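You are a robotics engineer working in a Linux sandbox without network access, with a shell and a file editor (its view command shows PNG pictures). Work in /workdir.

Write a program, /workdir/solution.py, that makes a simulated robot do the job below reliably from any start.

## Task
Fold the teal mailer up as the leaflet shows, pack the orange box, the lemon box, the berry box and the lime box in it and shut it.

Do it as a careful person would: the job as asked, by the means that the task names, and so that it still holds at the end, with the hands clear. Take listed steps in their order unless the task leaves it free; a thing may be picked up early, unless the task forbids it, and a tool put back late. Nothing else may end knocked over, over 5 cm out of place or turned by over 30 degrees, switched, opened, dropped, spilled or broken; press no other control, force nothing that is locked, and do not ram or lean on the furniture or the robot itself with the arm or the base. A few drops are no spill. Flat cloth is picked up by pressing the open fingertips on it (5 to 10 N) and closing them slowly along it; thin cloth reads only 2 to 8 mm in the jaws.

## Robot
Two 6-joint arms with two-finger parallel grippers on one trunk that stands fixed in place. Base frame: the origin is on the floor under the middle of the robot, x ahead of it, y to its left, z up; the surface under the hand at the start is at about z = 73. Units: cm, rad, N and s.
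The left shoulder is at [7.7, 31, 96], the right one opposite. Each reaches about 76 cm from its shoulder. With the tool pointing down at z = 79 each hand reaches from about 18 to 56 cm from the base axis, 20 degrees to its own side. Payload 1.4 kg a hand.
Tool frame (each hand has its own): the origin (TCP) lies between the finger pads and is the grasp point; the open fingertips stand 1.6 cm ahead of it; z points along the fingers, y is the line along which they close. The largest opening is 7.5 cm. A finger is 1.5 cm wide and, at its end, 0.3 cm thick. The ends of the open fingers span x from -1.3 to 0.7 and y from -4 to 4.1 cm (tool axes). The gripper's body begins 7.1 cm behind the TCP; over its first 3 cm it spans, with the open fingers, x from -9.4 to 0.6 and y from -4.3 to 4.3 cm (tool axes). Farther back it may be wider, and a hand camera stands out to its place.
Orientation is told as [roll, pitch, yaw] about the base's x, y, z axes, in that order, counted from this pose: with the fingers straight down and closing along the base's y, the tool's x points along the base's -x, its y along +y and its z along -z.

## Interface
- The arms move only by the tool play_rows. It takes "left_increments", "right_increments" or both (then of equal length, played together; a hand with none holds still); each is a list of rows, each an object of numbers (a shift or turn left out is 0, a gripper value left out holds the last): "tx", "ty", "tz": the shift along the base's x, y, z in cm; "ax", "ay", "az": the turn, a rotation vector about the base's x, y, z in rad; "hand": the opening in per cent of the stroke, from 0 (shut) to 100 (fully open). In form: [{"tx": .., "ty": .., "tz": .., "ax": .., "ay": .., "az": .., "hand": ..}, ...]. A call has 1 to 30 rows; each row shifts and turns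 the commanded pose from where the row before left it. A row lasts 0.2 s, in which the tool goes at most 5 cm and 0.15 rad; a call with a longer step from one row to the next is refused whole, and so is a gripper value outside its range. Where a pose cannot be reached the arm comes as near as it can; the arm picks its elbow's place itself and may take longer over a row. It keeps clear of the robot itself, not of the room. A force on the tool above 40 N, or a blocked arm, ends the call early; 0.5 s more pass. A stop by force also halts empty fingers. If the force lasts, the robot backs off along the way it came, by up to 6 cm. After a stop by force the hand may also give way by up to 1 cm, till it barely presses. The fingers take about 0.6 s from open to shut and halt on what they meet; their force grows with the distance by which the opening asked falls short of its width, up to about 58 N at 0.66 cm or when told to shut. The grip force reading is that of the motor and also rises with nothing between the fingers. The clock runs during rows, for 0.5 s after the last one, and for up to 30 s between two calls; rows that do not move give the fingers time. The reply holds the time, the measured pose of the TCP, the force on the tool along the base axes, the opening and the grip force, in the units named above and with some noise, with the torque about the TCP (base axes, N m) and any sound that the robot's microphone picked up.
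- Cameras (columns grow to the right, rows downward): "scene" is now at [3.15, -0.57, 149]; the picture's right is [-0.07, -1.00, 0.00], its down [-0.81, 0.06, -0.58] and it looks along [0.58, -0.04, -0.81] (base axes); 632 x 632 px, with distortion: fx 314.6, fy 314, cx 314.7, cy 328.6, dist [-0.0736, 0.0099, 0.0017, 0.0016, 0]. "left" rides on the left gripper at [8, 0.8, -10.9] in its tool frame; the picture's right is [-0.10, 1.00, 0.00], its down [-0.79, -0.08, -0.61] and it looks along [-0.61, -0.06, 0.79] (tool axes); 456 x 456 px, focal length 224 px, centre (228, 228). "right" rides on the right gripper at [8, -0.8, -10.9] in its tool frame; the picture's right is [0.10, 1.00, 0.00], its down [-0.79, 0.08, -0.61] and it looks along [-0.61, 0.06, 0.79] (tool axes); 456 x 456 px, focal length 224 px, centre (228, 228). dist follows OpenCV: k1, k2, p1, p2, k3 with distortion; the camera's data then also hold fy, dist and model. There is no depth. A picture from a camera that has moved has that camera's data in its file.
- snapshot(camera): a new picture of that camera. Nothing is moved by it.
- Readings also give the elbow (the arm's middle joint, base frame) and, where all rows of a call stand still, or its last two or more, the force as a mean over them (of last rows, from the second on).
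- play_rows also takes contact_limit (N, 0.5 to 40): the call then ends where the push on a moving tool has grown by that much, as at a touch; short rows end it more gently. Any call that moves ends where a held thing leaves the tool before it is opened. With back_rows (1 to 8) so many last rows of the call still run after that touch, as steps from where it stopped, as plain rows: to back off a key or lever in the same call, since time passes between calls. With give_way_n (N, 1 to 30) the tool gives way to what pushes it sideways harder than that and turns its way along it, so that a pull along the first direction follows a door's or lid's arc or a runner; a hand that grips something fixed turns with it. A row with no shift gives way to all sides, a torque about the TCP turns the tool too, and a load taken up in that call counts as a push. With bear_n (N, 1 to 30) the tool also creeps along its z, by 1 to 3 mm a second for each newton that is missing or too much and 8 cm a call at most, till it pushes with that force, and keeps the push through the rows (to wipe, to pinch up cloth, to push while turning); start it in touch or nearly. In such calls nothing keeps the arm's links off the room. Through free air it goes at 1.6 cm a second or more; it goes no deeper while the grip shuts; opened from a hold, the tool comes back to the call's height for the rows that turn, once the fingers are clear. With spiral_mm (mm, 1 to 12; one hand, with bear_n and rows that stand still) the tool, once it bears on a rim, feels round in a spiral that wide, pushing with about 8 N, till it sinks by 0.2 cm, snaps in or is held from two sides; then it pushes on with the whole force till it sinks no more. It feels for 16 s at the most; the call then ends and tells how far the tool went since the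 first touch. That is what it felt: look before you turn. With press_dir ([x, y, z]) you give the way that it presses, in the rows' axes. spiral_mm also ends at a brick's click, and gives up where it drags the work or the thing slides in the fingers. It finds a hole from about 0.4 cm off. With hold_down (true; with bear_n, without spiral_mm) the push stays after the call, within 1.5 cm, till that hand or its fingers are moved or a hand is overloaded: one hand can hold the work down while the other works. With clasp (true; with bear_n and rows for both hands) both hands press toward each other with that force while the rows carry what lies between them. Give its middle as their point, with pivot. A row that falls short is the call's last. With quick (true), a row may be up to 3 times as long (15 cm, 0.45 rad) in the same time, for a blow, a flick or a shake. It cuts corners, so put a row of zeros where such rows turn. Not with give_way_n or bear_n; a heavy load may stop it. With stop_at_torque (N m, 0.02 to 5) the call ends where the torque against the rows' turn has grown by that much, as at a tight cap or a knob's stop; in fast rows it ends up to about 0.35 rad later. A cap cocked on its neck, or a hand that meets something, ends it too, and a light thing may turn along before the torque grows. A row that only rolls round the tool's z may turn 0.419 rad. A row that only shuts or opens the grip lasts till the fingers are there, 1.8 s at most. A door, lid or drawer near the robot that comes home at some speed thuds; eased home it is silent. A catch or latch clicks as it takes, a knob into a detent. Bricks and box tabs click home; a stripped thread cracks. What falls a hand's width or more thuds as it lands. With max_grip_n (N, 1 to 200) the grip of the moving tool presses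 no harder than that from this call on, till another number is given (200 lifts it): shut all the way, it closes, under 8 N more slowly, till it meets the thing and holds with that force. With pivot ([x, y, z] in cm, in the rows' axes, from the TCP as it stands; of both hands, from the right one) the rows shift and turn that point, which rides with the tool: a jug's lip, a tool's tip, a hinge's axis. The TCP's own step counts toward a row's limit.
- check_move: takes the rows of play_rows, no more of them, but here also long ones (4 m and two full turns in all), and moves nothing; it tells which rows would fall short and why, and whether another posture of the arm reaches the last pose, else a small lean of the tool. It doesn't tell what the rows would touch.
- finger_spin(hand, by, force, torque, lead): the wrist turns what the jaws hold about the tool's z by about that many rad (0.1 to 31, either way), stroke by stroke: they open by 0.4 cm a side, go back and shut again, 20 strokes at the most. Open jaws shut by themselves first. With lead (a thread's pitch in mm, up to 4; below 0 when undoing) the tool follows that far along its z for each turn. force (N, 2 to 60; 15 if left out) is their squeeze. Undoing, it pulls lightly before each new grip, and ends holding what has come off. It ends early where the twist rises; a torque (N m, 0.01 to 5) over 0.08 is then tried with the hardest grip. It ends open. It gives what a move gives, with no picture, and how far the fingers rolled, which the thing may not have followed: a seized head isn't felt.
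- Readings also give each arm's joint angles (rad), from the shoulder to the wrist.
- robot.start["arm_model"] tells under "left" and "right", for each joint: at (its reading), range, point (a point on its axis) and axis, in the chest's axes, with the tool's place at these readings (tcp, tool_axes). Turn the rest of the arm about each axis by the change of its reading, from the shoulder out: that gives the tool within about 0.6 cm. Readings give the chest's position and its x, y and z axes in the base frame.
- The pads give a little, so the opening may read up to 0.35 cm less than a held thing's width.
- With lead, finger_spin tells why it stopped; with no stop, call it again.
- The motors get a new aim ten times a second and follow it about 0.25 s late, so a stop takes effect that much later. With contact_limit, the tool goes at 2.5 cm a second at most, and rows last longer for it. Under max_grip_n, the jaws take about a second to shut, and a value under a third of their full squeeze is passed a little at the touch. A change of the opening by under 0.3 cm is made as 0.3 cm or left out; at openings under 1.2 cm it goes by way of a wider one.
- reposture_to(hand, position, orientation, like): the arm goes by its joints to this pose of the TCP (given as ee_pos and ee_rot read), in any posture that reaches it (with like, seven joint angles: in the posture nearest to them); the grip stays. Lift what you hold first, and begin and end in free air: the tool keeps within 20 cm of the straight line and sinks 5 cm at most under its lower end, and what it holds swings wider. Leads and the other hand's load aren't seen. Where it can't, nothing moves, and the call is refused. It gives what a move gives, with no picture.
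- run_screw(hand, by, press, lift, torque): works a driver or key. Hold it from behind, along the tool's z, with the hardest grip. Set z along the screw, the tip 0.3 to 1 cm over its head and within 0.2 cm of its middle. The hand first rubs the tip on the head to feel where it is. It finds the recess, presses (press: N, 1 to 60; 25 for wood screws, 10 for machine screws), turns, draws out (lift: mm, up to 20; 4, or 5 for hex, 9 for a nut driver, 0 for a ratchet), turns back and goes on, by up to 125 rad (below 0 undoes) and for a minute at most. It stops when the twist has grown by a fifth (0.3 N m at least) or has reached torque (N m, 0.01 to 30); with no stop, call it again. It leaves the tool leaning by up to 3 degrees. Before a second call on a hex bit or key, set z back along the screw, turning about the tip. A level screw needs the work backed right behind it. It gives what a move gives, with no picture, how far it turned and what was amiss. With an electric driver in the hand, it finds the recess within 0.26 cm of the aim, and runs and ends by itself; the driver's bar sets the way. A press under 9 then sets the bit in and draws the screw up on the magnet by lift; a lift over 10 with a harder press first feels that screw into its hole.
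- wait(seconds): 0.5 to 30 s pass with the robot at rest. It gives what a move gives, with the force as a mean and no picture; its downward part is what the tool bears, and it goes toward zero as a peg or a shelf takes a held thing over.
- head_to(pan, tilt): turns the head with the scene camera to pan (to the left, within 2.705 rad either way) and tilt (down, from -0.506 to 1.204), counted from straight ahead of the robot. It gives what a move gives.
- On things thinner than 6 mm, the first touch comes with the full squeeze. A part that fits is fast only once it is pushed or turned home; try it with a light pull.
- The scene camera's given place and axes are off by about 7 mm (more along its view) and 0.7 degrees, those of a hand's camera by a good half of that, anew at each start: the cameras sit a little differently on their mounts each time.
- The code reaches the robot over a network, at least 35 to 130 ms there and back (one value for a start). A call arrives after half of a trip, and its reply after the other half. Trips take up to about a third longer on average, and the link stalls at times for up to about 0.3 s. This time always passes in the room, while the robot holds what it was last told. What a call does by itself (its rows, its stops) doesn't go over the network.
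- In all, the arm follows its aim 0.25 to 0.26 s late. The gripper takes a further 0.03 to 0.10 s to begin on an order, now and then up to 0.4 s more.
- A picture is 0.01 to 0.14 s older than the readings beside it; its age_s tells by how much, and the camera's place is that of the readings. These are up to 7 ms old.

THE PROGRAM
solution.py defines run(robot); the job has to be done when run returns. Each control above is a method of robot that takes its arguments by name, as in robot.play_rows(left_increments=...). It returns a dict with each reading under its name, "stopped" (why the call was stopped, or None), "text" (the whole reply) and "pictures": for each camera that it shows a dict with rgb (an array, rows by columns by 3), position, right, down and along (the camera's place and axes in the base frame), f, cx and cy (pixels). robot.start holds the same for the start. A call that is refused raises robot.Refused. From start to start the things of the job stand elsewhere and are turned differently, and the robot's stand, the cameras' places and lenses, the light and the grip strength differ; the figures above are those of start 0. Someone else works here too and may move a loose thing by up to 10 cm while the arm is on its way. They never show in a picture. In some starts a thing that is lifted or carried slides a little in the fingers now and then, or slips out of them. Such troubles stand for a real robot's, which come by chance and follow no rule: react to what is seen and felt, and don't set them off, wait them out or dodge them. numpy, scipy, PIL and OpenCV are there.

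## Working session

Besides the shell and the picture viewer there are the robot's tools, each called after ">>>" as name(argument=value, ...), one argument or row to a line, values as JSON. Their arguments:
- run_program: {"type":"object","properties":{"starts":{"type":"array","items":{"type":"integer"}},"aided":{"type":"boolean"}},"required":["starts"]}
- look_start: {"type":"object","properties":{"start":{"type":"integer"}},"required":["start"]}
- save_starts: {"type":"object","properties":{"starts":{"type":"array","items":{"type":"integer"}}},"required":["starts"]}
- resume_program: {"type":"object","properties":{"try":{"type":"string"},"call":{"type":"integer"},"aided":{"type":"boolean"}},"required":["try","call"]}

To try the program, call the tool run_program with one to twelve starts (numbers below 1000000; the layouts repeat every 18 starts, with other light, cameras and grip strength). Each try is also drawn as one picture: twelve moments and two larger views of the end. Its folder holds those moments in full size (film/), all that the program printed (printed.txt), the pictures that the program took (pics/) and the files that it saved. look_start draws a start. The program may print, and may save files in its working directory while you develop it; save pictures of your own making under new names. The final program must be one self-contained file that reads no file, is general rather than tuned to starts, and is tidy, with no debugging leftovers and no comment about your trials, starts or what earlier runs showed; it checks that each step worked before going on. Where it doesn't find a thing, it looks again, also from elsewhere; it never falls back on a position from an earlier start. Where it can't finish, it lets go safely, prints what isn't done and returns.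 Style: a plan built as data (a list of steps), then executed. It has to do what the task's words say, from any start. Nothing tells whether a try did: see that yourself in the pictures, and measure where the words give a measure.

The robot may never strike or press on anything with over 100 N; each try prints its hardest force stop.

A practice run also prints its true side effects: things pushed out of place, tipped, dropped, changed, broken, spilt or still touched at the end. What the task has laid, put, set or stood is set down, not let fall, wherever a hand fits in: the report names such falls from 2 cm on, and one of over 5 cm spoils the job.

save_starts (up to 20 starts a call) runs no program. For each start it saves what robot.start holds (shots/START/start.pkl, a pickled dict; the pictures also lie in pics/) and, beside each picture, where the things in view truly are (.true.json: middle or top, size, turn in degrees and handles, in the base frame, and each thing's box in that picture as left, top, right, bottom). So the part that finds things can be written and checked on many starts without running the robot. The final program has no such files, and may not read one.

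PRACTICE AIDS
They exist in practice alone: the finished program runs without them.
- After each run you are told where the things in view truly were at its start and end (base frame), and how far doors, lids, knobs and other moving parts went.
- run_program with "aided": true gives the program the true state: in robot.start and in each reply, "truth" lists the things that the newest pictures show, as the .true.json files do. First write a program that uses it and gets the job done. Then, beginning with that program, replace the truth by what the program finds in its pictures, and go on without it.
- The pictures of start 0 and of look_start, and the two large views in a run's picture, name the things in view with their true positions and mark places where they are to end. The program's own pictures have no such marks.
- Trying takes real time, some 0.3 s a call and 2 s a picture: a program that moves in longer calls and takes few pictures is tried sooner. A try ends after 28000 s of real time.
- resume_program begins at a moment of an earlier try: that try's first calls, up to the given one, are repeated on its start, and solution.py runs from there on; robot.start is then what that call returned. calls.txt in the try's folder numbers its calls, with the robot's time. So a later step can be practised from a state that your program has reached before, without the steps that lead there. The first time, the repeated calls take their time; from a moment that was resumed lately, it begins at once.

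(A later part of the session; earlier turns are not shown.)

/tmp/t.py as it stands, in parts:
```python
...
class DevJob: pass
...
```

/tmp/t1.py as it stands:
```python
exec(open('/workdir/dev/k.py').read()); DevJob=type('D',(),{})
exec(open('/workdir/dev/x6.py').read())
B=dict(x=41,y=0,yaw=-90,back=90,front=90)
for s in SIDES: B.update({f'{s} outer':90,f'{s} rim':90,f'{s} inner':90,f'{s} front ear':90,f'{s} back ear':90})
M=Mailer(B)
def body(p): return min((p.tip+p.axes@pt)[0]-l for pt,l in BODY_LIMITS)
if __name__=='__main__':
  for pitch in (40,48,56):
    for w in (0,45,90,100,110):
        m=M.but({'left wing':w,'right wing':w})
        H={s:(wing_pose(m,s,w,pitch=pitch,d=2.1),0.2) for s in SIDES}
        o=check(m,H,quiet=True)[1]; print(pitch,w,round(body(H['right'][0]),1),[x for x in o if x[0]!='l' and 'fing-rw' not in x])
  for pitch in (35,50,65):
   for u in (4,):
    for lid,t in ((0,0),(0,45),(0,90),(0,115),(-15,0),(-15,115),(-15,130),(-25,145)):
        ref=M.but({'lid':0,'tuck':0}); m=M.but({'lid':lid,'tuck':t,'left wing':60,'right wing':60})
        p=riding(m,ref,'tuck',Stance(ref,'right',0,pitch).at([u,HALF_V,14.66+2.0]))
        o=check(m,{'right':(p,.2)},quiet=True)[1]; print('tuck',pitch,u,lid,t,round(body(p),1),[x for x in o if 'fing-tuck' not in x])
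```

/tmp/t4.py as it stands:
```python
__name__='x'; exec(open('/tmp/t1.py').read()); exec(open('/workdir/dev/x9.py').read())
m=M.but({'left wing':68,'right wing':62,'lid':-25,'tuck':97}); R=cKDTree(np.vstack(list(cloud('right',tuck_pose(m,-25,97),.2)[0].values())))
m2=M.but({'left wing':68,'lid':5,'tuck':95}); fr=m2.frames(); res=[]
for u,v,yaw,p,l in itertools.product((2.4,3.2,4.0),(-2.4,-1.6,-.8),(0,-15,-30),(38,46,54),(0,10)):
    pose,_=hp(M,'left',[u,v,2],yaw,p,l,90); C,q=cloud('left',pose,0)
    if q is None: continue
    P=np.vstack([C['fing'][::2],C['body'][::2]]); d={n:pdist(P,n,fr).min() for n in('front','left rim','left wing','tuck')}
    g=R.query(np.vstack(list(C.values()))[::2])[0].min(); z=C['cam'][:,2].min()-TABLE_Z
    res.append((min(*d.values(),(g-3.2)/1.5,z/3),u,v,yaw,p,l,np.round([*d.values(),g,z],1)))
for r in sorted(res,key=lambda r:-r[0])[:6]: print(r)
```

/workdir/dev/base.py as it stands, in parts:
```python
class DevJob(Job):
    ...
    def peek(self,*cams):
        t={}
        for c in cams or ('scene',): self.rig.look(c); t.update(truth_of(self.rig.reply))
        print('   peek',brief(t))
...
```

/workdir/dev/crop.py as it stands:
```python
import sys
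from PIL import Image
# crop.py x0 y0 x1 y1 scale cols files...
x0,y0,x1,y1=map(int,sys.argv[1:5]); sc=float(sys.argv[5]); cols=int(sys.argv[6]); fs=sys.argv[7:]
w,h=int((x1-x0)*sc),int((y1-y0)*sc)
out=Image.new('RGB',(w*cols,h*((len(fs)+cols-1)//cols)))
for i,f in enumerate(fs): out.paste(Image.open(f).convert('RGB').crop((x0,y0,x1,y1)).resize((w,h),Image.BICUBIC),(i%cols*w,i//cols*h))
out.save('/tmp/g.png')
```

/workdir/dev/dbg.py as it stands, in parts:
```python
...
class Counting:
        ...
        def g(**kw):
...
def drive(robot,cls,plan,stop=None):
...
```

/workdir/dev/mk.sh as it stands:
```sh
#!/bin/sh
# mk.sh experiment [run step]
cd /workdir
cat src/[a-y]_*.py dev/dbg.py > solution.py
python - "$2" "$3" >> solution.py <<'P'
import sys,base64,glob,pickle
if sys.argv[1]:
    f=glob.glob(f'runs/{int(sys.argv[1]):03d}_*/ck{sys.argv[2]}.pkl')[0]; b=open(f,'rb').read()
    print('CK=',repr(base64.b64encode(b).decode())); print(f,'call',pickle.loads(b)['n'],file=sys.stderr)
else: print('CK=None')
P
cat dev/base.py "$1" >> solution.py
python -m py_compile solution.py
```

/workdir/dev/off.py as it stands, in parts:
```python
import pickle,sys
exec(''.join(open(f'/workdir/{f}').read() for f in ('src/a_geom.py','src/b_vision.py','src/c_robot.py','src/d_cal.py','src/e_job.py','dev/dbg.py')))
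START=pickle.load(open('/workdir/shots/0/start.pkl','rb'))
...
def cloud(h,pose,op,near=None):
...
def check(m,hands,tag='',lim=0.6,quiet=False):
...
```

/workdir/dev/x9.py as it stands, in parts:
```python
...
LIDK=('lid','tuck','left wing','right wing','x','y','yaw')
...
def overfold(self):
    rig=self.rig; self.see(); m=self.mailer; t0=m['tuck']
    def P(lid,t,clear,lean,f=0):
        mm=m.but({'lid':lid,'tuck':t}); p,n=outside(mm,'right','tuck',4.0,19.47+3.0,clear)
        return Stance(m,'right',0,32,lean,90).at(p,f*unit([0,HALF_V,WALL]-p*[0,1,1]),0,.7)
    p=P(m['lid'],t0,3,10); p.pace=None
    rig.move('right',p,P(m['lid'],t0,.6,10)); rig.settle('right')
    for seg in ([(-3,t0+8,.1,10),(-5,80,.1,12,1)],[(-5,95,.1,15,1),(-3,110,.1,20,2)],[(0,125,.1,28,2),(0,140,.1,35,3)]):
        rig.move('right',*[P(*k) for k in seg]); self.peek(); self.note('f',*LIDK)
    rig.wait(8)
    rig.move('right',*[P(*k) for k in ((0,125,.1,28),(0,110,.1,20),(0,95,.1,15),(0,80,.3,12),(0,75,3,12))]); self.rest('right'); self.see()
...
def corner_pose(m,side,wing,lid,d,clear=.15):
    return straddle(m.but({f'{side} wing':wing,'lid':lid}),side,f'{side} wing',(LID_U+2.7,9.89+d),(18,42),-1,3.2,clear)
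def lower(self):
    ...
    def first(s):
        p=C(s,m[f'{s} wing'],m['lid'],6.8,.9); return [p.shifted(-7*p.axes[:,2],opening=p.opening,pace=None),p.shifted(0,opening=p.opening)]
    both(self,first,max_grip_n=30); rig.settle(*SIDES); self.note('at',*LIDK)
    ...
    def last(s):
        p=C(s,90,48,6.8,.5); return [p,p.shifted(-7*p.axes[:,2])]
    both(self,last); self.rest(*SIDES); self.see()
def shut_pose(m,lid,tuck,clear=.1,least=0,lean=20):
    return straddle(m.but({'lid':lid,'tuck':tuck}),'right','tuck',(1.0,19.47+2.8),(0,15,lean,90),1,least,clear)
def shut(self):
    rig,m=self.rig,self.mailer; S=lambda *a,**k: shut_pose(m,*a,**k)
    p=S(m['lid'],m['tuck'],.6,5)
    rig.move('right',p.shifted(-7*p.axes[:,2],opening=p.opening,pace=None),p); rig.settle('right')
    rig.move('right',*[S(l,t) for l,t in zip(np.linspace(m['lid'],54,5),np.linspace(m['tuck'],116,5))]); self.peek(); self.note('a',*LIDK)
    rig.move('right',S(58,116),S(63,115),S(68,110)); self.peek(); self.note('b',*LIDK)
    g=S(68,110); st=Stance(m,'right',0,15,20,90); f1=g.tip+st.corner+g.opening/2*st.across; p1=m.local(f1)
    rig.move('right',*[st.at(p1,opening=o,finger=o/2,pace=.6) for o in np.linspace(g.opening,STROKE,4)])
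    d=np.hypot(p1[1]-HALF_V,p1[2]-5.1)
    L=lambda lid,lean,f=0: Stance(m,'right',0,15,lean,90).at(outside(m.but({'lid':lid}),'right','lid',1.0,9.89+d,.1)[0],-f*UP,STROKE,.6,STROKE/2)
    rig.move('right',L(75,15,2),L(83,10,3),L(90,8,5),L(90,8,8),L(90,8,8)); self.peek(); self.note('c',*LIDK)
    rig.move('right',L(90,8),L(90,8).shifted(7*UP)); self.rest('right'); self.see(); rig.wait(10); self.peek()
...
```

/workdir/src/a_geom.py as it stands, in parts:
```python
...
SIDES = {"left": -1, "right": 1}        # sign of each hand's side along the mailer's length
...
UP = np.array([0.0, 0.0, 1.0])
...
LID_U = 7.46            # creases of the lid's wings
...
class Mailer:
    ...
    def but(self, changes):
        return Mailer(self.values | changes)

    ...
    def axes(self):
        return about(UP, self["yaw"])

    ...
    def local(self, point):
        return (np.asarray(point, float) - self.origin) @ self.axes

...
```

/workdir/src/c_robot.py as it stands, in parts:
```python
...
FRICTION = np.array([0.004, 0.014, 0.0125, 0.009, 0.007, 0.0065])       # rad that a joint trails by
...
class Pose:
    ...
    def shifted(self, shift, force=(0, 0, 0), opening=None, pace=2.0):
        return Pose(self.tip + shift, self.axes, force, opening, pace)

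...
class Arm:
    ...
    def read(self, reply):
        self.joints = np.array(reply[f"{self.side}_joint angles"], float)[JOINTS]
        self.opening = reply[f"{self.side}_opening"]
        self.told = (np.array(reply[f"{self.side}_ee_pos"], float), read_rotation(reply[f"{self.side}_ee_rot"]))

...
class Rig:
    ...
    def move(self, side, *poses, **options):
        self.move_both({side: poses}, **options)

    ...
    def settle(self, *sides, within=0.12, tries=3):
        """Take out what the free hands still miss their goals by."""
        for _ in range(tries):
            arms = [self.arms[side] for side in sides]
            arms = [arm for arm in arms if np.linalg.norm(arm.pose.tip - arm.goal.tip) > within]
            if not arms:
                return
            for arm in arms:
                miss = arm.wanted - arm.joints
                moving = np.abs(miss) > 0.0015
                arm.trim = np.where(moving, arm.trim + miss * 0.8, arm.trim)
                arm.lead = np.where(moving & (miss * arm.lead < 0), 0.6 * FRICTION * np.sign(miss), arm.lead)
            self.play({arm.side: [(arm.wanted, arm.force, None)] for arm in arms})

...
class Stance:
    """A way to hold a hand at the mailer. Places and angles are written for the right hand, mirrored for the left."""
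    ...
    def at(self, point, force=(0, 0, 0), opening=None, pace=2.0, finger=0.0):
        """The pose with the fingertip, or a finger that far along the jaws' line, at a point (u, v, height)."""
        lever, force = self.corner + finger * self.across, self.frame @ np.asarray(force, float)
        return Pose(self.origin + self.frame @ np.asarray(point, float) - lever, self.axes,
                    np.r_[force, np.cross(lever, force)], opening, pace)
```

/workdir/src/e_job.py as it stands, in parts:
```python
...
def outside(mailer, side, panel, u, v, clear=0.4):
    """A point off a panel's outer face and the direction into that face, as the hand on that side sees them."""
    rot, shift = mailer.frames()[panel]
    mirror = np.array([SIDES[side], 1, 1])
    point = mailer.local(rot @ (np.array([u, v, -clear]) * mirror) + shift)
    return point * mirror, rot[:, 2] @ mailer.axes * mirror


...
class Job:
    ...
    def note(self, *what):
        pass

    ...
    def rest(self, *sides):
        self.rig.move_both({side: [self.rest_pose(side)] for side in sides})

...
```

```bash
cd /workdir; python - <<'E'
s=open('/tmp/t4.py').read()
s=s.replace("itertools.product((2.4,3.2,4.0),(-2.4,-1.6,-.8),(0,-15,-30),(38,46,54),(0,10))","itertools.product((4.0,4.8,5.6),(-2.4,-1.6,-.8),(-90,-70,-50),(30,38,46),(0,12,24))").replace("yaw,p,l,90)","yaw,p,l,yaw-90)")
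open('/tmp/t4.py','w').write(s)
E
python /tmp/t4.py
```

```text
(np.float64(0.42368712019930277), 4.8, -1.6, -90, 38, 12, array([0.5, 0.7, 1.1, 0.4, 4.8, 4.5]))
(np.float64(0.30530747244795875), 4.8, -0.8, -90, 46, 12, array([0.3, 0.5, 1.5, 0.5, 4.8, 2.5]))
(np.float64(0.2656563948529182), 4.8, -0.8, -90, 38, 12, array([1.1, 0.7, 0.8, 0.3, 4.8, 4.5]))
(np.float64(0.18098573805268167), 5.6, -1.6, -90, 38, 12, array([0.5, 0.2, 0.3, 0.7, 5.6, 4.5]))
(np.float64(0.13633703878507983), 4.8, -2.4, -50, 30, 12, array([0.9, 0.4, 0.7, 0.1, 4.8, 6.4]))
(np.float64(0.12614929899663388), 4.0, -2.4, -50, 30, 24, array([1.3, 0.2, 0.7, 0.1, 6.5, 5.7]))
```

```bash
cd /workdir; python - <<'E'
s=open('/tmp/t4.py').read()
s=s.replace("itertools.product((4.0,4.8,5.6),(-2.4,-1.6,-.8),(-90,-70,-50),(30,38,46),(0,12,24))","itertools.product((8.05,),(-2.8,-2.3,-1.8),(-90,),(34,40,46),(0,5))").replace("[u,v,2]","[u,v,3.4]").replace("'left rim',","").replace("cloud('left',pose,0)","cloud('left',pose,.6)")
open('/tmp/t4.py','w').write(s)
E
python /tmp/t4.py
```

```text
(np.float64(1.0174319467946242), 8.05, -1.8, -90, 40, 0, array([1.3, 1.1, 1. , 5.4, 5.9]))
(np.float64(0.947132076591761), 8.05, -1.8, -90, 46, 5, array([0.9, 1.9, 2.3, 6.4, 4.2]))
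(np.float64(0.935822978876833), 8.05, -1.8, -90, 46, 0, array([0.9, 2. , 1.6, 5.4, 4.4]))
(np.float64(0.9105260751073141), 8.05, -2.3, -90, 40, 5, array([0.9, 1.4, 2. , 6.4, 5.7]))
(np.float64(0.9055566570908081), 8.05, -1.8, -90, 40, 5, array([1.3, 0.9, 1.9, 6.4, 5.7]))
(np.float64(0.8986600537715832), 8.05, -2.3, -90, 40, 0, array([0.9, 1.5, 1.2, 5.4, 5.9]))
```

```bash
cd /workdir; cat >> dev/x9.py <<'E'
def clamp(self,side):
    rig=self.rig; a=Stance(self.mailer,side,-90,43).at([8.05,-1.8,3.4]); self.holder=side
    rig.move(side,a.shifted(-6*a.axes[:,2],opening=3,pace=None),a.shifted(0,opening=3)); rig.settle(side)
    rig.move(side,*[a.shifted(0,opening=0)]*6,max_grip_n=15)
def unclamp(self,side):
    rig=self.rig; b=rig.arms[side].goal; self.holder=0
    rig.move(side,*[b.shifted(0,opening=3)]*3,b.shifted(-6*b.axes[:,2])); self.rest(side)
DevJob.clamp=clamp; DevJob.unclamp=unclamp
E
cat dev/x9.py > /tmp/e.py; cat >> /tmp/e.py <<'E'
PLAN=[()]*63+[('clamp','left'),('tuck',),('overfold',),('unclamp','left'),('see',),('lower',),('shut',)]
def run(robot): drive(robot,DevJob,PLAN)
E
sh dev/mk.sh /tmp/e.py 66 63
```

```text
runs/066_start5/ck63.pkl call 464
```

>>> resume_program(
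  try="066_start5",
  call=464,
  aided=true,
)

```text
start 5: the program ran to its end; ended at 881 s after 20 calls; force stops 0; side effects: sampler flap is still touched; sampler left side is still touched; sampler left inner is still touched; picture: runs/067_start5/film.png
truly, at the start (base frame, cm): teal mailer middle [37.2, 0.6, 73.1], turned -57.0 degrees; orange box middle [46.4, 32.7, 73.9], turned 145.0 degrees; teal mailer inside top [37.6, 0.8, 73.2], turned -57.0 degrees; lemon box middle [54.5, -17.8, 73.9], turned -93.0 degrees; berry box middle [61.9, 18.7, 73.9], turned -51.0 degrees; lime box middle [52.3, -29.8, 73.9], turned 125.0 degrees; teal mailer left outer wall middle [31.4, 9.7, 73.1], turned to -0.0 degrees (shut 90.0, open 0.0); teal mailer left wall top middle [29.9, 12.0, 73.1], turned to -0.0 degrees (shut 90.0, open 0.0); teal mailer left inner wall middle [28.5, 14.3, 73.1], turned to -0.0 degrees (shut 90.0, open 0.0); teal mailer left back ear middle [37.9, 13.1, 73.1], turned to 0.0 degrees (shut 90.0, open 0.0); teal mailer left front ear middle [25.7, 5.3, 73.1], turned to -0.0 degrees (shut 90.0, open 0.0); teal mailer back wall middle [43.5, 4.6, 73.1], turned to -0.0 degrees (shut 90.0, open 0.0); teal mailer front wall middle [31.0, -3.3, 73.1], turned to 0.0 degrees (shut 90.0, open 0.0); teal mailer left lid wing middle [44.7, 16.4, 73.1], turned to 0.0 degrees (shut 90.0, open 0.0); flask cup middle [47.5, -60.0, 89.6], turned -90.0 degrees; teal mailer lid middle [49.6, 8.5, 73.1], turned to -0.0 degrees (shut 90.0, open 0.0)
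truly, at the end (base frame, cm): teal mailer middle [41.5, -0.8, 73.1], turned -86.0 degrees; orange box middle [41.5, 4.6, 74.1], turned -176.0 degrees; teal mailer inside top [41.9, -0.8, 73.2], turned -86.0 degrees; lemon box middle [42.4, -6.3, 74.1], turned -178.0 degrees; berry box middle [41.3, 1.4, 74.1], turned 4.0 degrees; lime box middle [42.0, -2.6, 74.1], turned -176.0 degrees; teal mailer left wall top middle [41.0, 7.2, 78.1], turned to 90.1 degrees (shut 90.0, open 0.0); teal mailer left front ear middle [38.2, 7.0, 75.4], turned to 89.4 degrees (shut 90.0, open 0.0); teal mailer left inner wall middle [41.0, 7.0, 75.7], turned to 90.5 degrees (shut 90.0, open 0.0); teal mailer left outer wall middle [41.0, 7.5, 75.6], turned to 89.6 degrees (shut 90.0, open 0.0); teal mailer tuck flap middle [47.3, -0.5, 89.4], turned to 38.4 degrees (shut 90.0, open 0.0); teal mailer left back ear middle [43.8, 7.4, 75.4], turned to 89.4 degrees (shut 90.0, open 0.0); teal mailer left lid wing middle [45.2, 7.8, 83.3], turned to 60.5 degrees (shut 90.0, open 0.0); teal mailer front wall middle [36.7, -1.2, 75.6], turned to 90.1 degrees (shut 90.0, open 0.0); teal mailer right lid wing middle [46.3, -8.8, 83.3], turned to 62.8 degrees (shut 90.0, open 0.0); teal mailer lid middle [47.3, -0.4, 82.8], turned to -12.0 degrees (shut 90.0, open 0.0)
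truly, parts that move: teal mailer left outer wall turns from 90 (shut) to 0 (open) degrees: -0 at the start, -0 to 89.6 on the way, 89.6 at the end; teal mailer left wall top turns from 90 (shut) to 0 (open) degrees: -0 at the start, -0 to 90.3 on the way, 90.1 at the end; teal mailer left inner wall turns from 90 (shut) to 0 (open) degrees: -0 at the start, -0 to 90.5 on the way, 90.5 at the end; teal mailer left back ear turns from 90 (shut) to 0 (open) degrees: 0 at the start, 0 to 89.4 on the way, 89.4 at the end; teal mailer left front ear turns from 90 (shut) to 0 (open) degrees: -0 at the start, -0 to 89.4 on the way, 89.4 at the end; teal mailer back wall turns from 90 (shut) to 0 (open) degrees: -0 at the start, -0 to 90.9 on the way, 90.6 at the end; teal mailer front wall turns from 90 (shut) to 0 (open) degrees: 0 at the start, 0 to 90.1 on the way, 90.1 at the end; teal mailer left lid wing turns from 90 (shut) to 0 (open) degrees: 0 at the start, -0.3 to 108.8 on the way, 60.5 at the end
[63 c464] clamp left
[64 c466] tuck
   held  R(4.2 5.2 17.1|-0.2 0.0 0.1 o0.2 g9 F0 1 1) -1.7 1.3 60.5 62.8 41.5 -0.9 -86
   peek x=41.6 y=-0.8 yaw=-86 lr=90.2 li=90.3 lo=89.5 tuck=93 rw=62.8 lid=-17 front=90.1 lw=60.5 back=85.4 rr=90.6
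   peek x=41.6 y=-0.8 yaw=-86 lr=90.2 lo=89.5 lw=60.5 front=90.1 rw=62.8 tuck=53.3 back=89.2 lid=-6 rr=90.6 ri=88.5
[65 c476] overfold
   see x=41.6 y=-0.8 yaw=-86 lr=90.2 li=90.3 lo=89.5 lw=60.5 front=90.1 back=89.2 lid=-6 tuck=53.3 ri=88.6 rr=90.6 rw=62.8
   peek x=41.5 y=-0.8 yaw=-86 lr=90.1 lo=89.6 tuck=25.8 lw=60.5 front=90.1 rw=62.8 lid=-7 back=90.9 rr=90.6 ri=88.6
   f  R(3.6 4.5 17.6|0.0 1.5 1.8 o0.2 g8 F2 3 6) -7 25.8 60.5 62.8 41.5 -0.8 -86
TROUBLE a pose was out of reach out of reach, approached as far as the arm can: row 4 (row 4: the arm would meet the other arm; short by 0.8 cm and 0.035 rad)
```

```bash
cd /workdir; ls runs/067*/pics runs/067*/film; tail -12 runs/067*/calls.txt | cut -c1-200; python dev/crop.py 200 200 440 440 2 3 $(ls runs/067*/pics/*scene.png | tail -3)
```

```text
runs/067_start5/film:
00_804s.png
01_845s.png
02_845s.png
03_870s.png
04_870s.png
05_873s.png
06_873s.png
07_873s.png
08_873s.png
09_879s.png
10_879s.png
11_881s.png

runs/067_start5/pics:
537_scene.json
537_scene.png
547_scene.json
547_scene.png
549_scene.json
549_scene.png
550_scene.json
550_scene.png
556_scene.json
556_scene.png
473 869.8 s wait
474 869.8 s snapshot
475 872.5 s play_rows
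476 872.6 s snapshot
477 872.7 s snapshot
478 875.5 s play_rows
479 876.3 s play_rows
480 877.0 s play_rows
481 877.8 s play_rows
482 879.4 s play_rows
483 879.4 s snapshot
484 880.8 s play_rows
```

View /tmp/g.png

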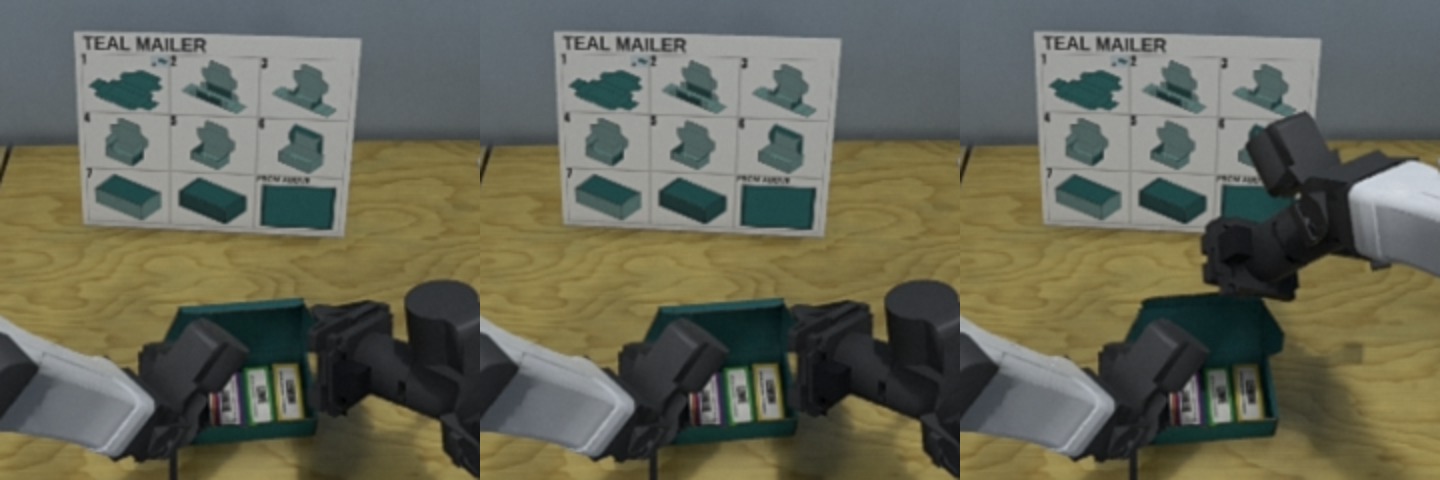

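```bash
cd /workdir; python - <<'E'
s=open('dev/x9.py').read()
s=s.replace("""    p=P(m['lid'],t0,3,10); p.pace=None
    rig.move('right',p,P(m['lid'],t0,.6,10))""","""    g=rig.arms['right'].goal
    rig.move('right',g.shifted(6*UP,opening=0),P(m['lid'],t0,.6,10).shifted(4*UP),P(m['lid'],t0,.6,10))""")
open('dev/x9.py','w').write(s)
s=open('src/c_robot.py').read()
s=s.replace("arm.trim = np.where(moving, arm.trim + miss * 0.8, arm.trim)","arm.trim = np.clip(np.where(moving, arm.trim + miss * 0.8, arm.trim), -2 * FRICTION, 2 * FRICTION)")
open('src/c_robot.py','w').write(s)
E
cat dev/x9.py > /tmp/e.py; cat >> /tmp/e.py <<'E'
PLAN=[()]*65+[('overfold',),('unclamp','left'),('see',),('lower',),('shut',)]
def run(robot): drive(robot,DevJob,PLAN)
E
sh dev/mk.sh /tmp/e.py 67 65
```

```text
runs/067_start5/ck65.pkl call 476
```

>>> resume_program(
  try="067_start5",
  call=476,
  aided=true,
)

```text
start 5: the program ran to its end; ended at 883 s after 10 calls; force stops 0; side effects: sampler flap is still touched; sampler left side is still touched; sampler left inner is still touched; picture: runs/068_start5/film.png
truly, at the start (base frame, cm): teal mailer middle [37.2, 0.6, 73.1], turned -57.0 degrees; orange box middle [46.4, 32.7, 73.9], turned 145.0 degrees; teal mailer inside top [37.6, 0.8, 73.2], turned -57.0 degrees; lemon box middle [54.5, -17.8, 73.9], turned -93.0 degrees; berry box middle [61.9, 18.7, 73.9], turned -51.0 degrees; lime box middle [52.3, -29.8, 73.9], turned 125.0 degrees; teal mailer left outer wall middle [31.4, 9.7, 73.1], turned to -0.0 degrees (shut 90.0, open 0.0); teal mailer left wall top middle [29.9, 12.0, 73.1], turned to -0.0 degrees (shut 90.0, open 0.0); teal mailer left inner wall middle [28.5, 14.3, 73.1],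 turned to -0.0 degrees (shut 90.0, open 0.0); teal mailer left back ear middle [37.9, 13.1, 73.1], turned to 0.0 degrees (shut 90.0, open 0.0); teal mailer left front ear middle [25.7, 5.3, 73.1], turned to -0.0 degrees (shut 90.0, open 0.0); teal mailer back wall middle [43.5, 4.6, 73.1], turned to -0.0 degrees (shut 90.0, open 0.0); teal mailer front wall middle [31.0, -3.3, 73.1], turned to 0.0 degrees (shut 90.0, open 0.0); teal mailer left lid wing middle [44.7, 16.4, 73.1], turned to 0.0 degrees (shut 90.0, open 0.0); flask cup middle [47.5, -60.0, 89.6], turned -90.0 degrees; teal mailer lid middle [49.6, 8.5, 73.1], turned to -0.0 degrees (shut 90.0, open 0.0)
truly, at the end (base frame, cm): teal mailer middle [41.6, -0.8, 73.1], turned -86.0 degrees; orange box middle [41.5, 4.6, 74.1], turned -176.0 degrees; teal mailer inside top [42.0, -0.8, 73.2], turned -86.0 degrees; lemon box middle [42.5, -6.3, 74.1], turned -178.0 degrees; berry box middle [41.3, 1.4, 74.1], turned 4.0 degrees; lime box middle [42.1, -2.6, 74.1], turned -176.0 degrees; teal mailer left wall top middle [41.0, 7.2, 78.1], turned to 90.2 degrees (shut 90.0, open 0.0); teal mailer left front ear middle [38.2, 7.0, 75.4], turned to 89.4 degrees (shut 90.0, open 0.0); teal mailer left inner wall middle [41.0, 7.0, 75.7], turned to 90.3 degrees (shut 90.0, open 0.0); teal mailer left outer wall middle [41.0, 7.5, 75.6], turned to 89.5 degrees (shut 90.0, open 0.0); teal mailer tuck flap middle [43.8, -0.7, 88.5], turned to 62.4 degrees (shut 90.0, open 0.0); teal mailer left back ear middle [43.8, 7.4, 75.4], turned to 89.4 degrees (shut 90.0, open 0.0); teal mailer left lid wing middle [43.9, 7.7, 82.9], turned to 60.5 degrees (shut 90.0, open 0.0); teal mailer right lid wing middle [45.1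, -8.9, 82.9], turned to 62.8 degrees (shut 90.0, open 0.0); teal mailer lid middle [46.1, -0.5, 82.9], turned to 2.8 degrees (shut 90.0, open 0.0); teal mailer front wall middle [36.7, -1.2, 75.6], turned to 90.1 degrees (shut 90.0, open 0.0)
truly, parts that move: teal mailer left outer wall turns from 90 (shut) to 0 (open) degrees: -0 at the start, -0 to 89.5 on the way, 89.5 at the end; teal mailer left wall top turns from 90 (shut) to 0 (open) degrees: -0 at the start, -0 to 90.3 on the way, 90.2 at the end; teal mailer left inner wall turns from 90 (shut) to 0 (open) degrees: -0 at the start, -0 to 90.3 on the way, 90.3 at the end; teal mailer left back ear turns from 90 (shut) to 0 (open) degrees: 0 at the start, 0 to 89.4 on the way, 89.4 at the end; teal mailer left front ear turns from 90 (shut) to 0 (open) degrees: -0 at the start, -0 to 89.4 on the way, 89.4 at the end; teal mailer back wall turns from 90 (shut) to 0 (open) degrees: -0 at the start, -0 to 90.8 on the way, 90.8 at the end; teal mailer front wall turns from 90 (shut) to 0 (open) degrees: 0 at the start, 0 to 90.1 on the way, 90.1 at the end; teal mailer left lid wing turns from 90 (shut) to 0 (open) degrees: 0 at the start, 0 to 60.5 on the way, 60.5 at the end
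[65 c476] overfold
   see x=41.6 y=-0.8 yaw=-86 lr=90.2 lo=89.5 lw=60.5 front=90.1 rw=62.8 tuck=53.3 back=89.2 lid=-6 rr=90.6 ri=88.6
   peek x=41.6 y=-0.8 yaw=-86 lr=90.2 lo=89.5 tuck=61.4 lw=60.5 rw=62.8 front=90.1 back=90.4 rr=90.6 ri=88.6
   f  R(3.6 3.2 16.0|0.1 0.2 0.2 o0.0 g15 F-2 4 1) 0.3 61.4 60.5 62.8 41.6 -0.8 -86
   peek x=41.6 y=-0.8 yaw=-86 lr=90.2 lo=89.5 tuck=62.4 lw=60.5 rw=62.8 lid=2.8 front=90.1 back=90.8 rr=90.6 ri=88.6
   f  R(3.5 3.6 15.4|0.0 1.0 1.2 o0.0 g15 F-3 3 2) 2.8 62.4 60.5 62.8 41.6 -0.8 -86
TROUBLE a pose was out of reach out of reach, approached as far as the arm can: row 1 (row 1: the arm would meet the other arm; short by 0.3 cm and 0.052 rad)
```

```bash
cd /workdir; python - <<'E'
s=open('dev/x9.py').read()
s=s.replace("outside(mm,'right','tuck',4.0,19.47+3.0,clear)","outside(mm,'right','tuck',5.6,19.47+3.4,clear)").replace("Stance(m,'right',0,32,lean,90).at(p,f*","Stance(m,'right',0,42,lean,90).at(p,f*")
s=s.replace("([(-3,t0+8,.1,10),(-5,80,.1,12,1)],[(-5,95,.1,15,1),(-3,110,.1,20,2)],[(0,125,.1,28,2),(0,140,.1,35,3)])","([(5,t0+10,.1,10,1),(14,78,.1,12,1)],[(14,95,.1,15,1),(10,110,.1,20,2)],[(5,125,.1,28,2),(0,140,.1,35,3)])")
open('dev/x9.py','w').write(s)
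E
cat dev/x9.py > /tmp/e.py; cat >> /tmp/e.py <<'E'
PLAN=[()]*65+[('overfold',),('unclamp','left'),('see',),('lower',),('shut',)]
def run(robot): drive(robot,DevJob,PLAN)
E
sh dev/mk.sh /tmp/e.py 67 65
```

```text
runs/067_start5/ck65.pkl call 476
```

>>> resume_program(
  try="067_start5",
  call=476,
  aided=true,
)

```text
start 5: the program ran to its end; ended at 904 s after 18 calls; force stops 0; side effects: none; picture: runs/069_start5/film.png
truly, at the start (base frame, cm): teal mailer middle [37.2, 0.6, 73.1], turned -57.0 degrees; orange box middle [46.4, 32.7, 73.9], turned 145.0 degrees; teal mailer inside top [37.6, 0.8, 73.2], turned -57.0 degrees; lemon box middle [54.5, -17.8, 73.9], turned -93.0 degrees; berry box middle [61.9, 18.7, 73.9], turned -51.0 degrees; lime box middle [52.3, -29.8, 73.9], turned 125.0 degrees; teal mailer left outer wall middle [31.4, 9.7, 73.1], turned to -0.0 degrees (shut 90.0, open 0.0); teal mailer left wall top middle [29.9, 12.0, 73.1], turned to -0.0 degrees (shut 90.0, open 0.0); teal mailer left inner wall middle [28.5, 14.3, 73.1], turned to -0.0 degrees (shut 90.0, open 0.0); teal mailer left back ear middle [37.9, 13.1, 73.1], turned to 0.0 degrees (shut 90.0, open 0.0); teal mailer left front ear middle [25.7, 5.3, 73.1], turned to -0.0 degrees (shut 90.0, open 0.0); teal mailer back wall middle [43.5, 4.6, 73.1], turned to -0.0 degrees (shut 90.0, open 0.0); teal mailer front wall middle [31.0, -3.3, 73.1], turned to 0.0 degrees (shut 90.0, open 0.0); teal mailer left lid wing middle [44.7, 16.4, 73.1], turned to 0.0 degrees (shut 90.0, open 0.0); flask cup middle [47.5, -60.0, 89.6], turned -90.0 degrees; teal mailer lid middle [49.6, 8.5, 73.1], turned to -0.0 degrees (shut 90.0, open 0.0)
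truly, at the end (base frame, cm): teal mailer middle [41.6, -0.8, 73.1], turned -86.0 degrees; orange box middle [41.5, 4.6, 74.1], turned -176.0 degrees; teal mailer inside top [42.0, -0.8, 73.2], turned -86.0 degrees; lemon box middle [42.5, -6.3, 74.1], turned -178.0 degrees; berry box middle [41.4, 1.4, 74.1], turned 4.0 degrees; lime box middle [42.1, -2.6, 74.1], turned -176.0 degrees; teal mailer right wall top middle [42.2, -8.9, 78.1], turned to 90.6 degrees (shut 90.0, open 0.0); teal mailer right lid wing middle [46.1, -8.8, 83.2], turned to 62.8 degrees (shut 90.0, open 0.0); teal mailer left wall top middle [41.1, 7.2, 78.1], turned to 89.5 degrees (shut 90.0, open 0.0); teal mailer left lid wing middle [45.0, 7.8, 83.2], turned to 60.5 degrees (shut 90.0, open 0.0); teal mailer left front ear middle [38.3, 7.0, 75.4], turned to 89.4 degrees (shut 90.0, open 0.0); teal mailer right outer wall middle [42.2, -9.1, 75.6], turned to 89.4 degrees (shut 90.0, open 0.0); teal mailer right inner wall middle [42.2, -8.6, 75.7], turned to 88.6 degrees (shut 90.0, open 0.0); teal mailer left outer wall middle [41.0, 7.5, 75.6], turned to 89.4 degrees (shut 90.0, open 0.0); teal mailer left inner wall middle [41.1, 6.9, 75.7], turned to 89.6 degrees (shut 90.0, open 0.0); teal mailer front wall middle [36.7, -1.2, 75.6], turned to 90.1 degrees (shut 90.0, open 0.0)
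truly, parts that move: teal mailer left outer wall turns from 90 (shut) to 0 (open) degrees: -0 at the start, -0 to 89.5 on the way, 89.4 at the end; teal mailer left wall top turns from 90 (shut) to 0 (open) degrees: -0 at the start, -0 to 90.2 on the way, 89.5 at the end; teal mailer left inner wall turns from 90 (shut) to 0 (open) degrees: -0 at the start, -0 to 90.3 on the way, 89.6 at the end; teal mailer left back ear turns from 90 (shut) to 0 (open) degrees: 0 at the start, 0 to 89.4 on the way, 89.4 at the end; teal mailer left front ear turns from 90 (shut) to 0 (open) degrees: -0 at the start, -0 to 89.4 on the way, 89.4 at the end; teal mailer back wall turns from 90 (shut) to 0 (open) degrees: -0 at the start, -0 to 89.4 on the way, 89.4 at the end; teal mailer front wall turns from 90 (shut) to 0 (open) degrees: 0 at the start, 0 to 90.1 on the way, 90.1 at the end; teal mailer left lid wing turns from 90 (shut) to 0 (open) degrees: 0 at the start, 0 to 60.5 on the way, 60.5 at the end
[65 c476] overfold
   see x=41.6 y=-0.8 yaw=-86 lr=90.2 lfe=89.4 li=90.3 lo=89.5 lbe=89.4 lw=60.5 front=90.1 rw=62.8 tuck=53.3 back=89.2
   peek x=41.6 y=-0.8 yaw=-86 lr=90.2 lfe=89.4 li=90.3 lo=89.5 lbe=89.4 rw=62.8 lw=60.5 tuck=49.9 front=90.1 rr=90.6
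   f  R(5.5 -0.5 14.7|0.4 0.2 -0.1 o0.0 g14 F-0 3 -0) nan 49.9 60.5 62.8 41.6 -0.8 -86
   peek x=41.6 y=-0.8 yaw=-86 lr=90.2 lfe=89.4 li=90.3 lo=89.5 rw=62.8 lbe=89.4 lw=60.5 tuck=49.9 front=90.1 rr=90.6
   f  R(5.9 0.4 13.0|0.7 0.1 -0.3 o0.0 g15 F0 2 1) nan 49.9 60.5 62.8 41.6 -0.8 -86
   peek x=41.6 y=-0.8 yaw=-86 lr=90.2 lfe=89.4 li=90.3 lo=89.5 rw=62.8 lbe=89.4 rr=90.6 lw=60.5 front=90.1 lid=-6.1
   f  R(6.2 1.6 10.6|1.0 -1.0 -1.9 o0.0 g15 F1 1 1) -6.1 nan 60.5 62.8 41.6 -0.8 -86
   see x=41.6 y=-0.8 yaw=-86 lr=90.2 lfe=89.4 li=90.3 lo=89.5 lbe=89.4 lw=60.5 front=90.1 rw=62.8 tuck=49.9 back=89.4 rr=90.6 lid=-6
[66 c491] unclamp left
[67 c493] see    see x=41.6 y=-0.8 yaw=-86 lr=89.5 lfe=89.4 li=89.6 lo=89.4 lbe=89.4 lw=60.5 front=90.1 rw=62.8 tuck=49.9 back=89.4 rr=90.6 lid=-6 ro=89.4 ri=88.6
[68 c494] lower
TROUBLE the right hand cannot reach [ 49.8 -14.7  89.9] None
```

```bash
cd /workdir; python - <<'E'
s=open('dev/x9.py').read()
s=s.replace("(LID_U+2.7,9.89+d),(18,42),-1,3.2,clear)","(LID_U+2.7,9.89+d),(16,42,10,106),-1,3.8,clear)")
s=s.replace("return [p.shifted(-7*p.axes[:,2],opening=p.opening,pace=None),p.shifted(0,opening=p.opening)]","return [p.shifted(m.axes@[5*SIDES[s],0,1],opening=p.opening,pace=None),p.shifted(0,opening=p.opening)]")
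s=s.replace("return [p,p.shifted(-7*p.axes[:,2])]","return [p,p.shifted(m.axes@[5*SIDES[s],0,3])]")
s=s.replace("(1.0,19.47+2.8),(0,15,lean,90)","(3.0,19.47+3.1),(0,30,lean,90)").replace("Stance(m,'right',0,15,","Stance(m,'right',0,30,").replace("'lid',1.0,9.89+d","'lid',3.0,9.89+d")
a=s.index("    p=S(m['lid'],m['tuck'],.6,5)"); b=s.index("    rig.move('right',S(58,116)")
s=s[:a]+'''    p=S(m['lid'],m['tuck'],.6,5); l0=m['lid']
    rig.move('right',p.shifted(-6*p.axes[:,2],opening=p.opening,pace=None),p); rig.settle('right')
    for seg in (np.linspace(m['tuck'],85,4),(95,105,116)):
        rig.move('right',*[S(l0+3,t,least=np.interp(t,(85,116),(5,3))) for t in seg]); self.peek(); self.note('a',*LIDK)
'''+s[b:]
s+='''def backstop(self,side):
    rig=self.rig; st=Stance(self.mailer,side,0,45); self.holder=side
    rig.move(side,st.at([3,6.8,9],opening=0,pace=None),st.at([1,6.5,2])); rig.settle(side); rig.move(side,st.at([1,5.7,2],pace=.5))
def unstop(self,side):
    g=self.rig.arms[side].goal; self.holder=0; self.rig.move(side,g.shifted(self.mailer.axes@[0,1,0]),g.shifted(self.mailer.axes@[4*SIDES[side],1,9])); self.rest(side)
DevJob.backstop=backstop; DevJob.unstop=unstop
'''
open('dev/x9.py','w').write(s)
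E
cat > /tmp/t3.py <<'E'
__name__='x'; exec(open('/tmp/t1.py').read()); exec(open('/workdir/dev/x9.py').read())
gap=lambda Cs: round(cKDTree(np.vstack(list(Cs['left'].values()))).query(np.vstack(list(Cs['right'].values())))[0].min(),1)
m0=M.but({'tuck':52,'x':42,'yaw':-85})
for w,l,d,c,o in ((60,-6,6.8,.9,5),(60,-6,6.8,.15,0),(98,0,6.8,.15,0),(98,30,6.8,.15,0),(98,52,6.8,.15,0)):
    m=m0.but({'left wing':w,'right wing':w,'lid':l}); H={}
    for s in SIDES: p=corner_pose(m,s,w,l,d,c); H[s]=(p.shifted(m.axes@[o*SIDES[s],0,o/5]),p.opening)
    print(w,l,round(p.opening,1),m.local(p.tip).round(1),[x for x in check(m,H,quiet=True)[1] if x[0]!='l'])
for l,t,le in ((45,50,5),(48,85,5),(48,116,3),(68,110,0)):
    m=m0.but({'left wing':90,'right wing':90,'lid':l,'tuck':t}); p=shut_pose(m,l,t,least=le); Cs,o=check(m,{'right':(p,p.opening),'left':hp(m,'left',[1,5.7,2],0,45)},quiet=True); print(l,t,round(p.opening,1),m.local(p.tip).round(1),o,gap(Cs))
E
python /tmp/t3.py
```

```text
60 -6 3.8 [ 9.4  5.7 12. ] []
60 -6 3.8 [ 8.8  5.3 12. ] []
98 0 3.8 [ 7.1  4.2 11.8] []
98 30 3.8 [7.1 1.1 9.6] ['r.fing-rw 0.5']
98 52 3.9 [ 7.1 -0.1  7.1] ['r.fing-lid 0.4', 'r.fing-rw 0.3']
45 50 5 [ 2.5 -2.7 12.8] ['l.body-lid 0.0', 'l.body-lw 0.2', 'l.fing-back 0.0', 'l.fing-lid 0.0', 'HANDS 2.7'] 2.7
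48 85 5 [ 2.5 -2.3 10.6] ['l.body-lid 0.1', 'l.body-lw 0.3', 'l.fing-back 0.0', 'l.fing-lid 0.0', 'HANDS 2.5'] 2.5
48 116 3.3 [ 2.5 -1.7  9.4] ['l.body-lid 0.1', 'l.body-lw 0.3', 'l.fing-back 0.0', 'l.fing-lid 0.0', 'HANDS 2.6'] 2.6
68 110 4.6 [ 2.5 -2.2  6.6] ['l.fing-back 0.0', 'l.fing-lid 0.0', 'HANDS 2.1'] 2.1
```

```bash
cd /workdir; sed -i "s/(3.0,19.47+3.1),(0,30,lean,90)/(0.5,19.47+3.1),(0,20,lean,90)/; s/Stance(m,'right',0,30,/Stance(m,'right',0,20,/g; s/'lid',3.0,9.89+d/'lid',0.5,9.89+d/" dev/x9.py; cat dev/x9.py > /tmp/e.py; cat >> /tmp/e.py <<'E'
PLAN=[()]*68+[('lower',),('shut',)]
def run(robot): drive(robot,DevJob,PLAN)
E
sh dev/mk.sh /tmp/e.py 69 68
```

```text
runs/069_start5/ck68.pkl call 494
```

>>> resume_program(
  try="069_start5",
  call=494,
  aided=true,
)

```text
start 5: the program ran to its end; ended at 955 s after 32 calls; force stops 0; side effects: none; picture: runs/070_start5/film.png
truly, at the start (base frame, cm): teal mailer middle [37.2, 0.6, 73.1], turned -57.0 degrees; orange box middle [46.4, 32.7, 73.9], turned 145.0 degrees; teal mailer inside top [37.6, 0.8, 73.2], turned -57.0 degrees; lemon box middle [54.5, -17.8, 73.9], turned -93.0 degrees; berry box middle [61.9, 18.7, 73.9], turned -51.0 degrees; lime box middle [52.3, -29.8, 73.9], turned 125.0 degrees; teal mailer left outer wall middle [31.4, 9.7, 73.1], turned to -0.0 degrees (shut 90.0, open 0.0); teal mailer left wall top middle [29.9, 12.0, 73.1], turned to -0.0 degrees (shut 90.0, open 0.0); teal mailer left inner wall middle [28.5, 14.3, 73.1], turned to -0.0 degrees (shut 90.0, open 0.0); teal mailer left back ear middle [37.9, 13.1, 73.1], turned to 0.0 degrees (shut 90.0, open 0.0); teal mailer left front ear middle [25.7, 5.3, 73.1], turned to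 -0.0 degrees (shut 90.0, open 0.0); teal mailer back wall middle [43.5, 4.6, 73.1], turned to -0.0 degrees (shut 90.0, open 0.0); teal mailer front wall middle [31.0, -3.3, 73.1], turned to 0.0 degrees (shut 90.0, open 0.0); teal mailer left lid wing middle [44.7, 16.4, 73.1], turned to 0.0 degrees (shut 90.0, open 0.0); flask cup middle [47.5, -60.0, 89.6], turned -90.0 degrees; teal mailer lid middle [49.6, 8.5, 73.1], turned to -0.0 degrees (shut 90.0, open 0.0)
truly, at the end (base frame, cm): teal mailer middle [33.1, -2.1, 73.1], turned -92.0 degrees; orange box middle [33.8, 3.4, 74.1], turned 179.0 degrees; teal mailer inside top [33.5, -2.1, 73.2], turned -92.0 degrees; lemon box middle [33.6, -7.6, 74.1], turned 177.0 degrees; berry box middle [33.3, 0.2, 74.1], turned -2.0 degrees; lime box middle [33.7, -3.9, 74.1], turned 179.0 degrees; teal mailer right lid wing middle [35.2, -10.5, 82.7], turned to 61.3 degrees (shut 90.0, open 0.0); teal mailer right wall top middle [32.9, -10.1, 78.1], turned to 90.5 degrees (shut 90.0, open 0.0); teal mailer right outer wall middle [32.9, -10.4, 75.6], turned to 89.5 degrees (shut 90.0, open 0.0); teal mailer right inner wall middle [32.9, -9.8, 75.7], turned to 88.6 degrees (shut 90.0, open 0.0); teal mailer left lid wing middle [35.7, 6.2, 82.7], turned to 60.5 degrees (shut 90.0, open 0.0); teal mailer tuck flap middle [34.0, -2.1, 88.1], turned to 64.6 degrees (shut 90.0, open 0.0); teal mailer left wall top middle [33.4, 6.0, 78.1], turned to 89.6 degrees (shut 90.0, open 0.0); teal mailer left front ear middle [30.6, 6.1, 75.4], turned to 89.4 degrees (shut 90.0, open 0.0); teal mailer left outer wall middle [33.4, 6.2, 75.6], turned to 89.5 degrees (shut 90.0, open 0.0); teal mailer left inner wall middle [33.4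, 5.7, 75.7], turned to 89.6 degrees (shut 90.0, open 0.0)
truly, parts that move: teal mailer left outer wall turns from 90 (shut) to 0 (open) degrees: -0 at the start, -0 to 89.5 on the way, 89.5 at the end; teal mailer left wall top turns from 90 (shut) to 0 (open) degrees: -0 at the start, -0 to 90.2 on the way, 89.6 at the end; teal mailer left inner wall turns from 90 (shut) to 0 (open) degrees: -0 at the start, -0 to 90.3 on the way, 89.6 at the end; teal mailer left back ear turns from 90 (shut) to 0 (open) degrees: 0 at the start, 0 to 89.4 on the way, 89.4 at the end; teal mailer left front ear turns from 90 (shut) to 0 (open) degrees: -0 at the start, -0 to 89.4 on the way, 89.4 at the end; teal mailer back wall turns from 90 (shut) to 0 (open) degrees: -0 at the start, -0 to 91.5 on the way, 91.1 at the end; teal mailer front wall turns from 90 (shut) to 0 (open) degrees: 0 at the start, 0 to 90.1 on the way, 90.1 at the end; teal mailer left lid wing turns from 90 (shut) to 0 (open) degrees: 0 at the start, 0 to 92.7 on the way, 60.5 at the end
[68 c494] lower
   at  L(-9.5 5.8 11.9|-0.0 0.0 -0.1 o3.8 g0 F-1 -1 -1) R(9.3 5.7 12.0|-0.1 -0.0 -0.0 o3.8 g0 F-1 2 0) -6 49.9 60.5 62.8 41.6 -0.8 -86
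   peek x=41.6 y=-0.8 yaw=-86 rw=90.2 lw=92.5 tuck=49.9 lid=-3.6 rr=90.6 lr=89.5 lbe=89.4 ri=88.6 ro=89.4 li=89.6
   in  L(-7.3 5.4 12.4|-0.2 0.4 0.3 o3.9 g0 F-2 -3 0) R(7.3 5.1 12.4|0.2 0.1 0.3 o3.8 g0 F1 1 -0) -3.6 49.9 92.5 90.2 41.6 -0.8 -86
   peek x=40.8 y=-0.9 yaw=-87 lw=92.2 rw=91.8 lr=89.5 rr=90.6 lid=6.7 lbe=89.4 li=89.6 lo=89.5 ri=88.6 ro=89.5
   lid  L(-7.2 1.7 9.8|-0.1 0.4 0.2 o3.9 g0 F0 3 0) R(7.2 1.6 10.2|0.1 0.4 0.5 o3.8 g0 F-1 3 0) 6.7 nan 92.2 91.8 40.8 -0.9 -87
   peek x=39.1 y=-1 yaw=-87 rw=93.2 lw=92.7 lr=89.5 rr=90.6 lbe=89.4 li=89.6 lo=89.5 ri=88.6 ro=89.5 lfe=89.4
   lid  L(-7.2 0.3 7.3|-0.1 0.4 0.1 o3.9 g0 F-1 -0 0) R(7.2 0.3 7.6|0.1 0.3 0.4 o3.8 g0 F2 -1 1) nan nan 92.7 93.2 39.1 -1 -87
   see x=38 y=-0.9 yaw=-84 rw=64.2 lw=63 rr=90.6 lr=89.5 tuck=49.9 lid=6.7 lbe=89.4 ro=89.5 ri=88.6 lo=89.5 li=89.6 lfe=89.4
[69 c508] shut
   peek x=38 y=-0.9 yaw=-84 tuck=78.9 lid=4.3 rw=64.2 lw=63 rr=90.6 back=90.9 lr=89.5 ri=88.6 front=90.1 ro=89.5
   a  R(-0.0 2.8 16.2|-0.0 0.2 0.7 o5.0 g0 F1 0 2) 4.3 78.9 63 64.2 38 -0.9 -84
   peek x=38 y=-0.9 yaw=-84 tuck=104.5 lid=3.2 rw=64.2 lw=63 rr=90.6 back=90.6 lr=89.5 front=90.1 ri=88.6 ro=89.5
   a  R(-0.0 2.4 14.4|-0.0 0.2 0.8 o3.2 g0 F0 0 3) 3.2 104.5 63 64.2 38 -0.9 -84
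   peek x=38 y=-0.8 yaw=-85 tuck=101.9 lid=22.7 rw=61.7 lw=61 rr=90.5 front=90.1 back=91.5 lr=89.6 ri=88.6 ro=89.5
   b  R(-0.5 0.4 9.3|-0.5 2.5 2.7 o4.4 g5 F2 2 6) 22.7 101.9 61 61.7 38 -0.8 -85
   peek x=35.1 y=-0.9 yaw=-84 lid=15.9 tuck=85.1 back=91.3 front=90.1 rw=61.3 rr=90.5 ri=88.6 lr=89.6 lw=60.5 ro=89.5
   c  R(-0.4 -2.6 6.2|-0.3 1.4 1.3 o7.5 g1 F2 -2 12) 15.9 85.1 60.5 61.3 35.1 -0.9 -84
   see x=33.1 y=-2.1 yaw=-92 rw=61.3 lw=60.5 rr=90.5 lr=89.6 tuck=64.6 lid=9.4 lbe=89.4 ro=89.5 ri=88.6 lo=89.5 li=89.6 lfe=89.4 back=91.1 front=90.1
   peek x=33.1 y=-2.1 yaw=-92 rw=61.3 rr=90.5 ro=89.5 ri=88.6 lw=60.5 tuck=64.6 lr=89.6 lfe=89.4 lo=89.5 li=89.6
[70 call 526] end
```

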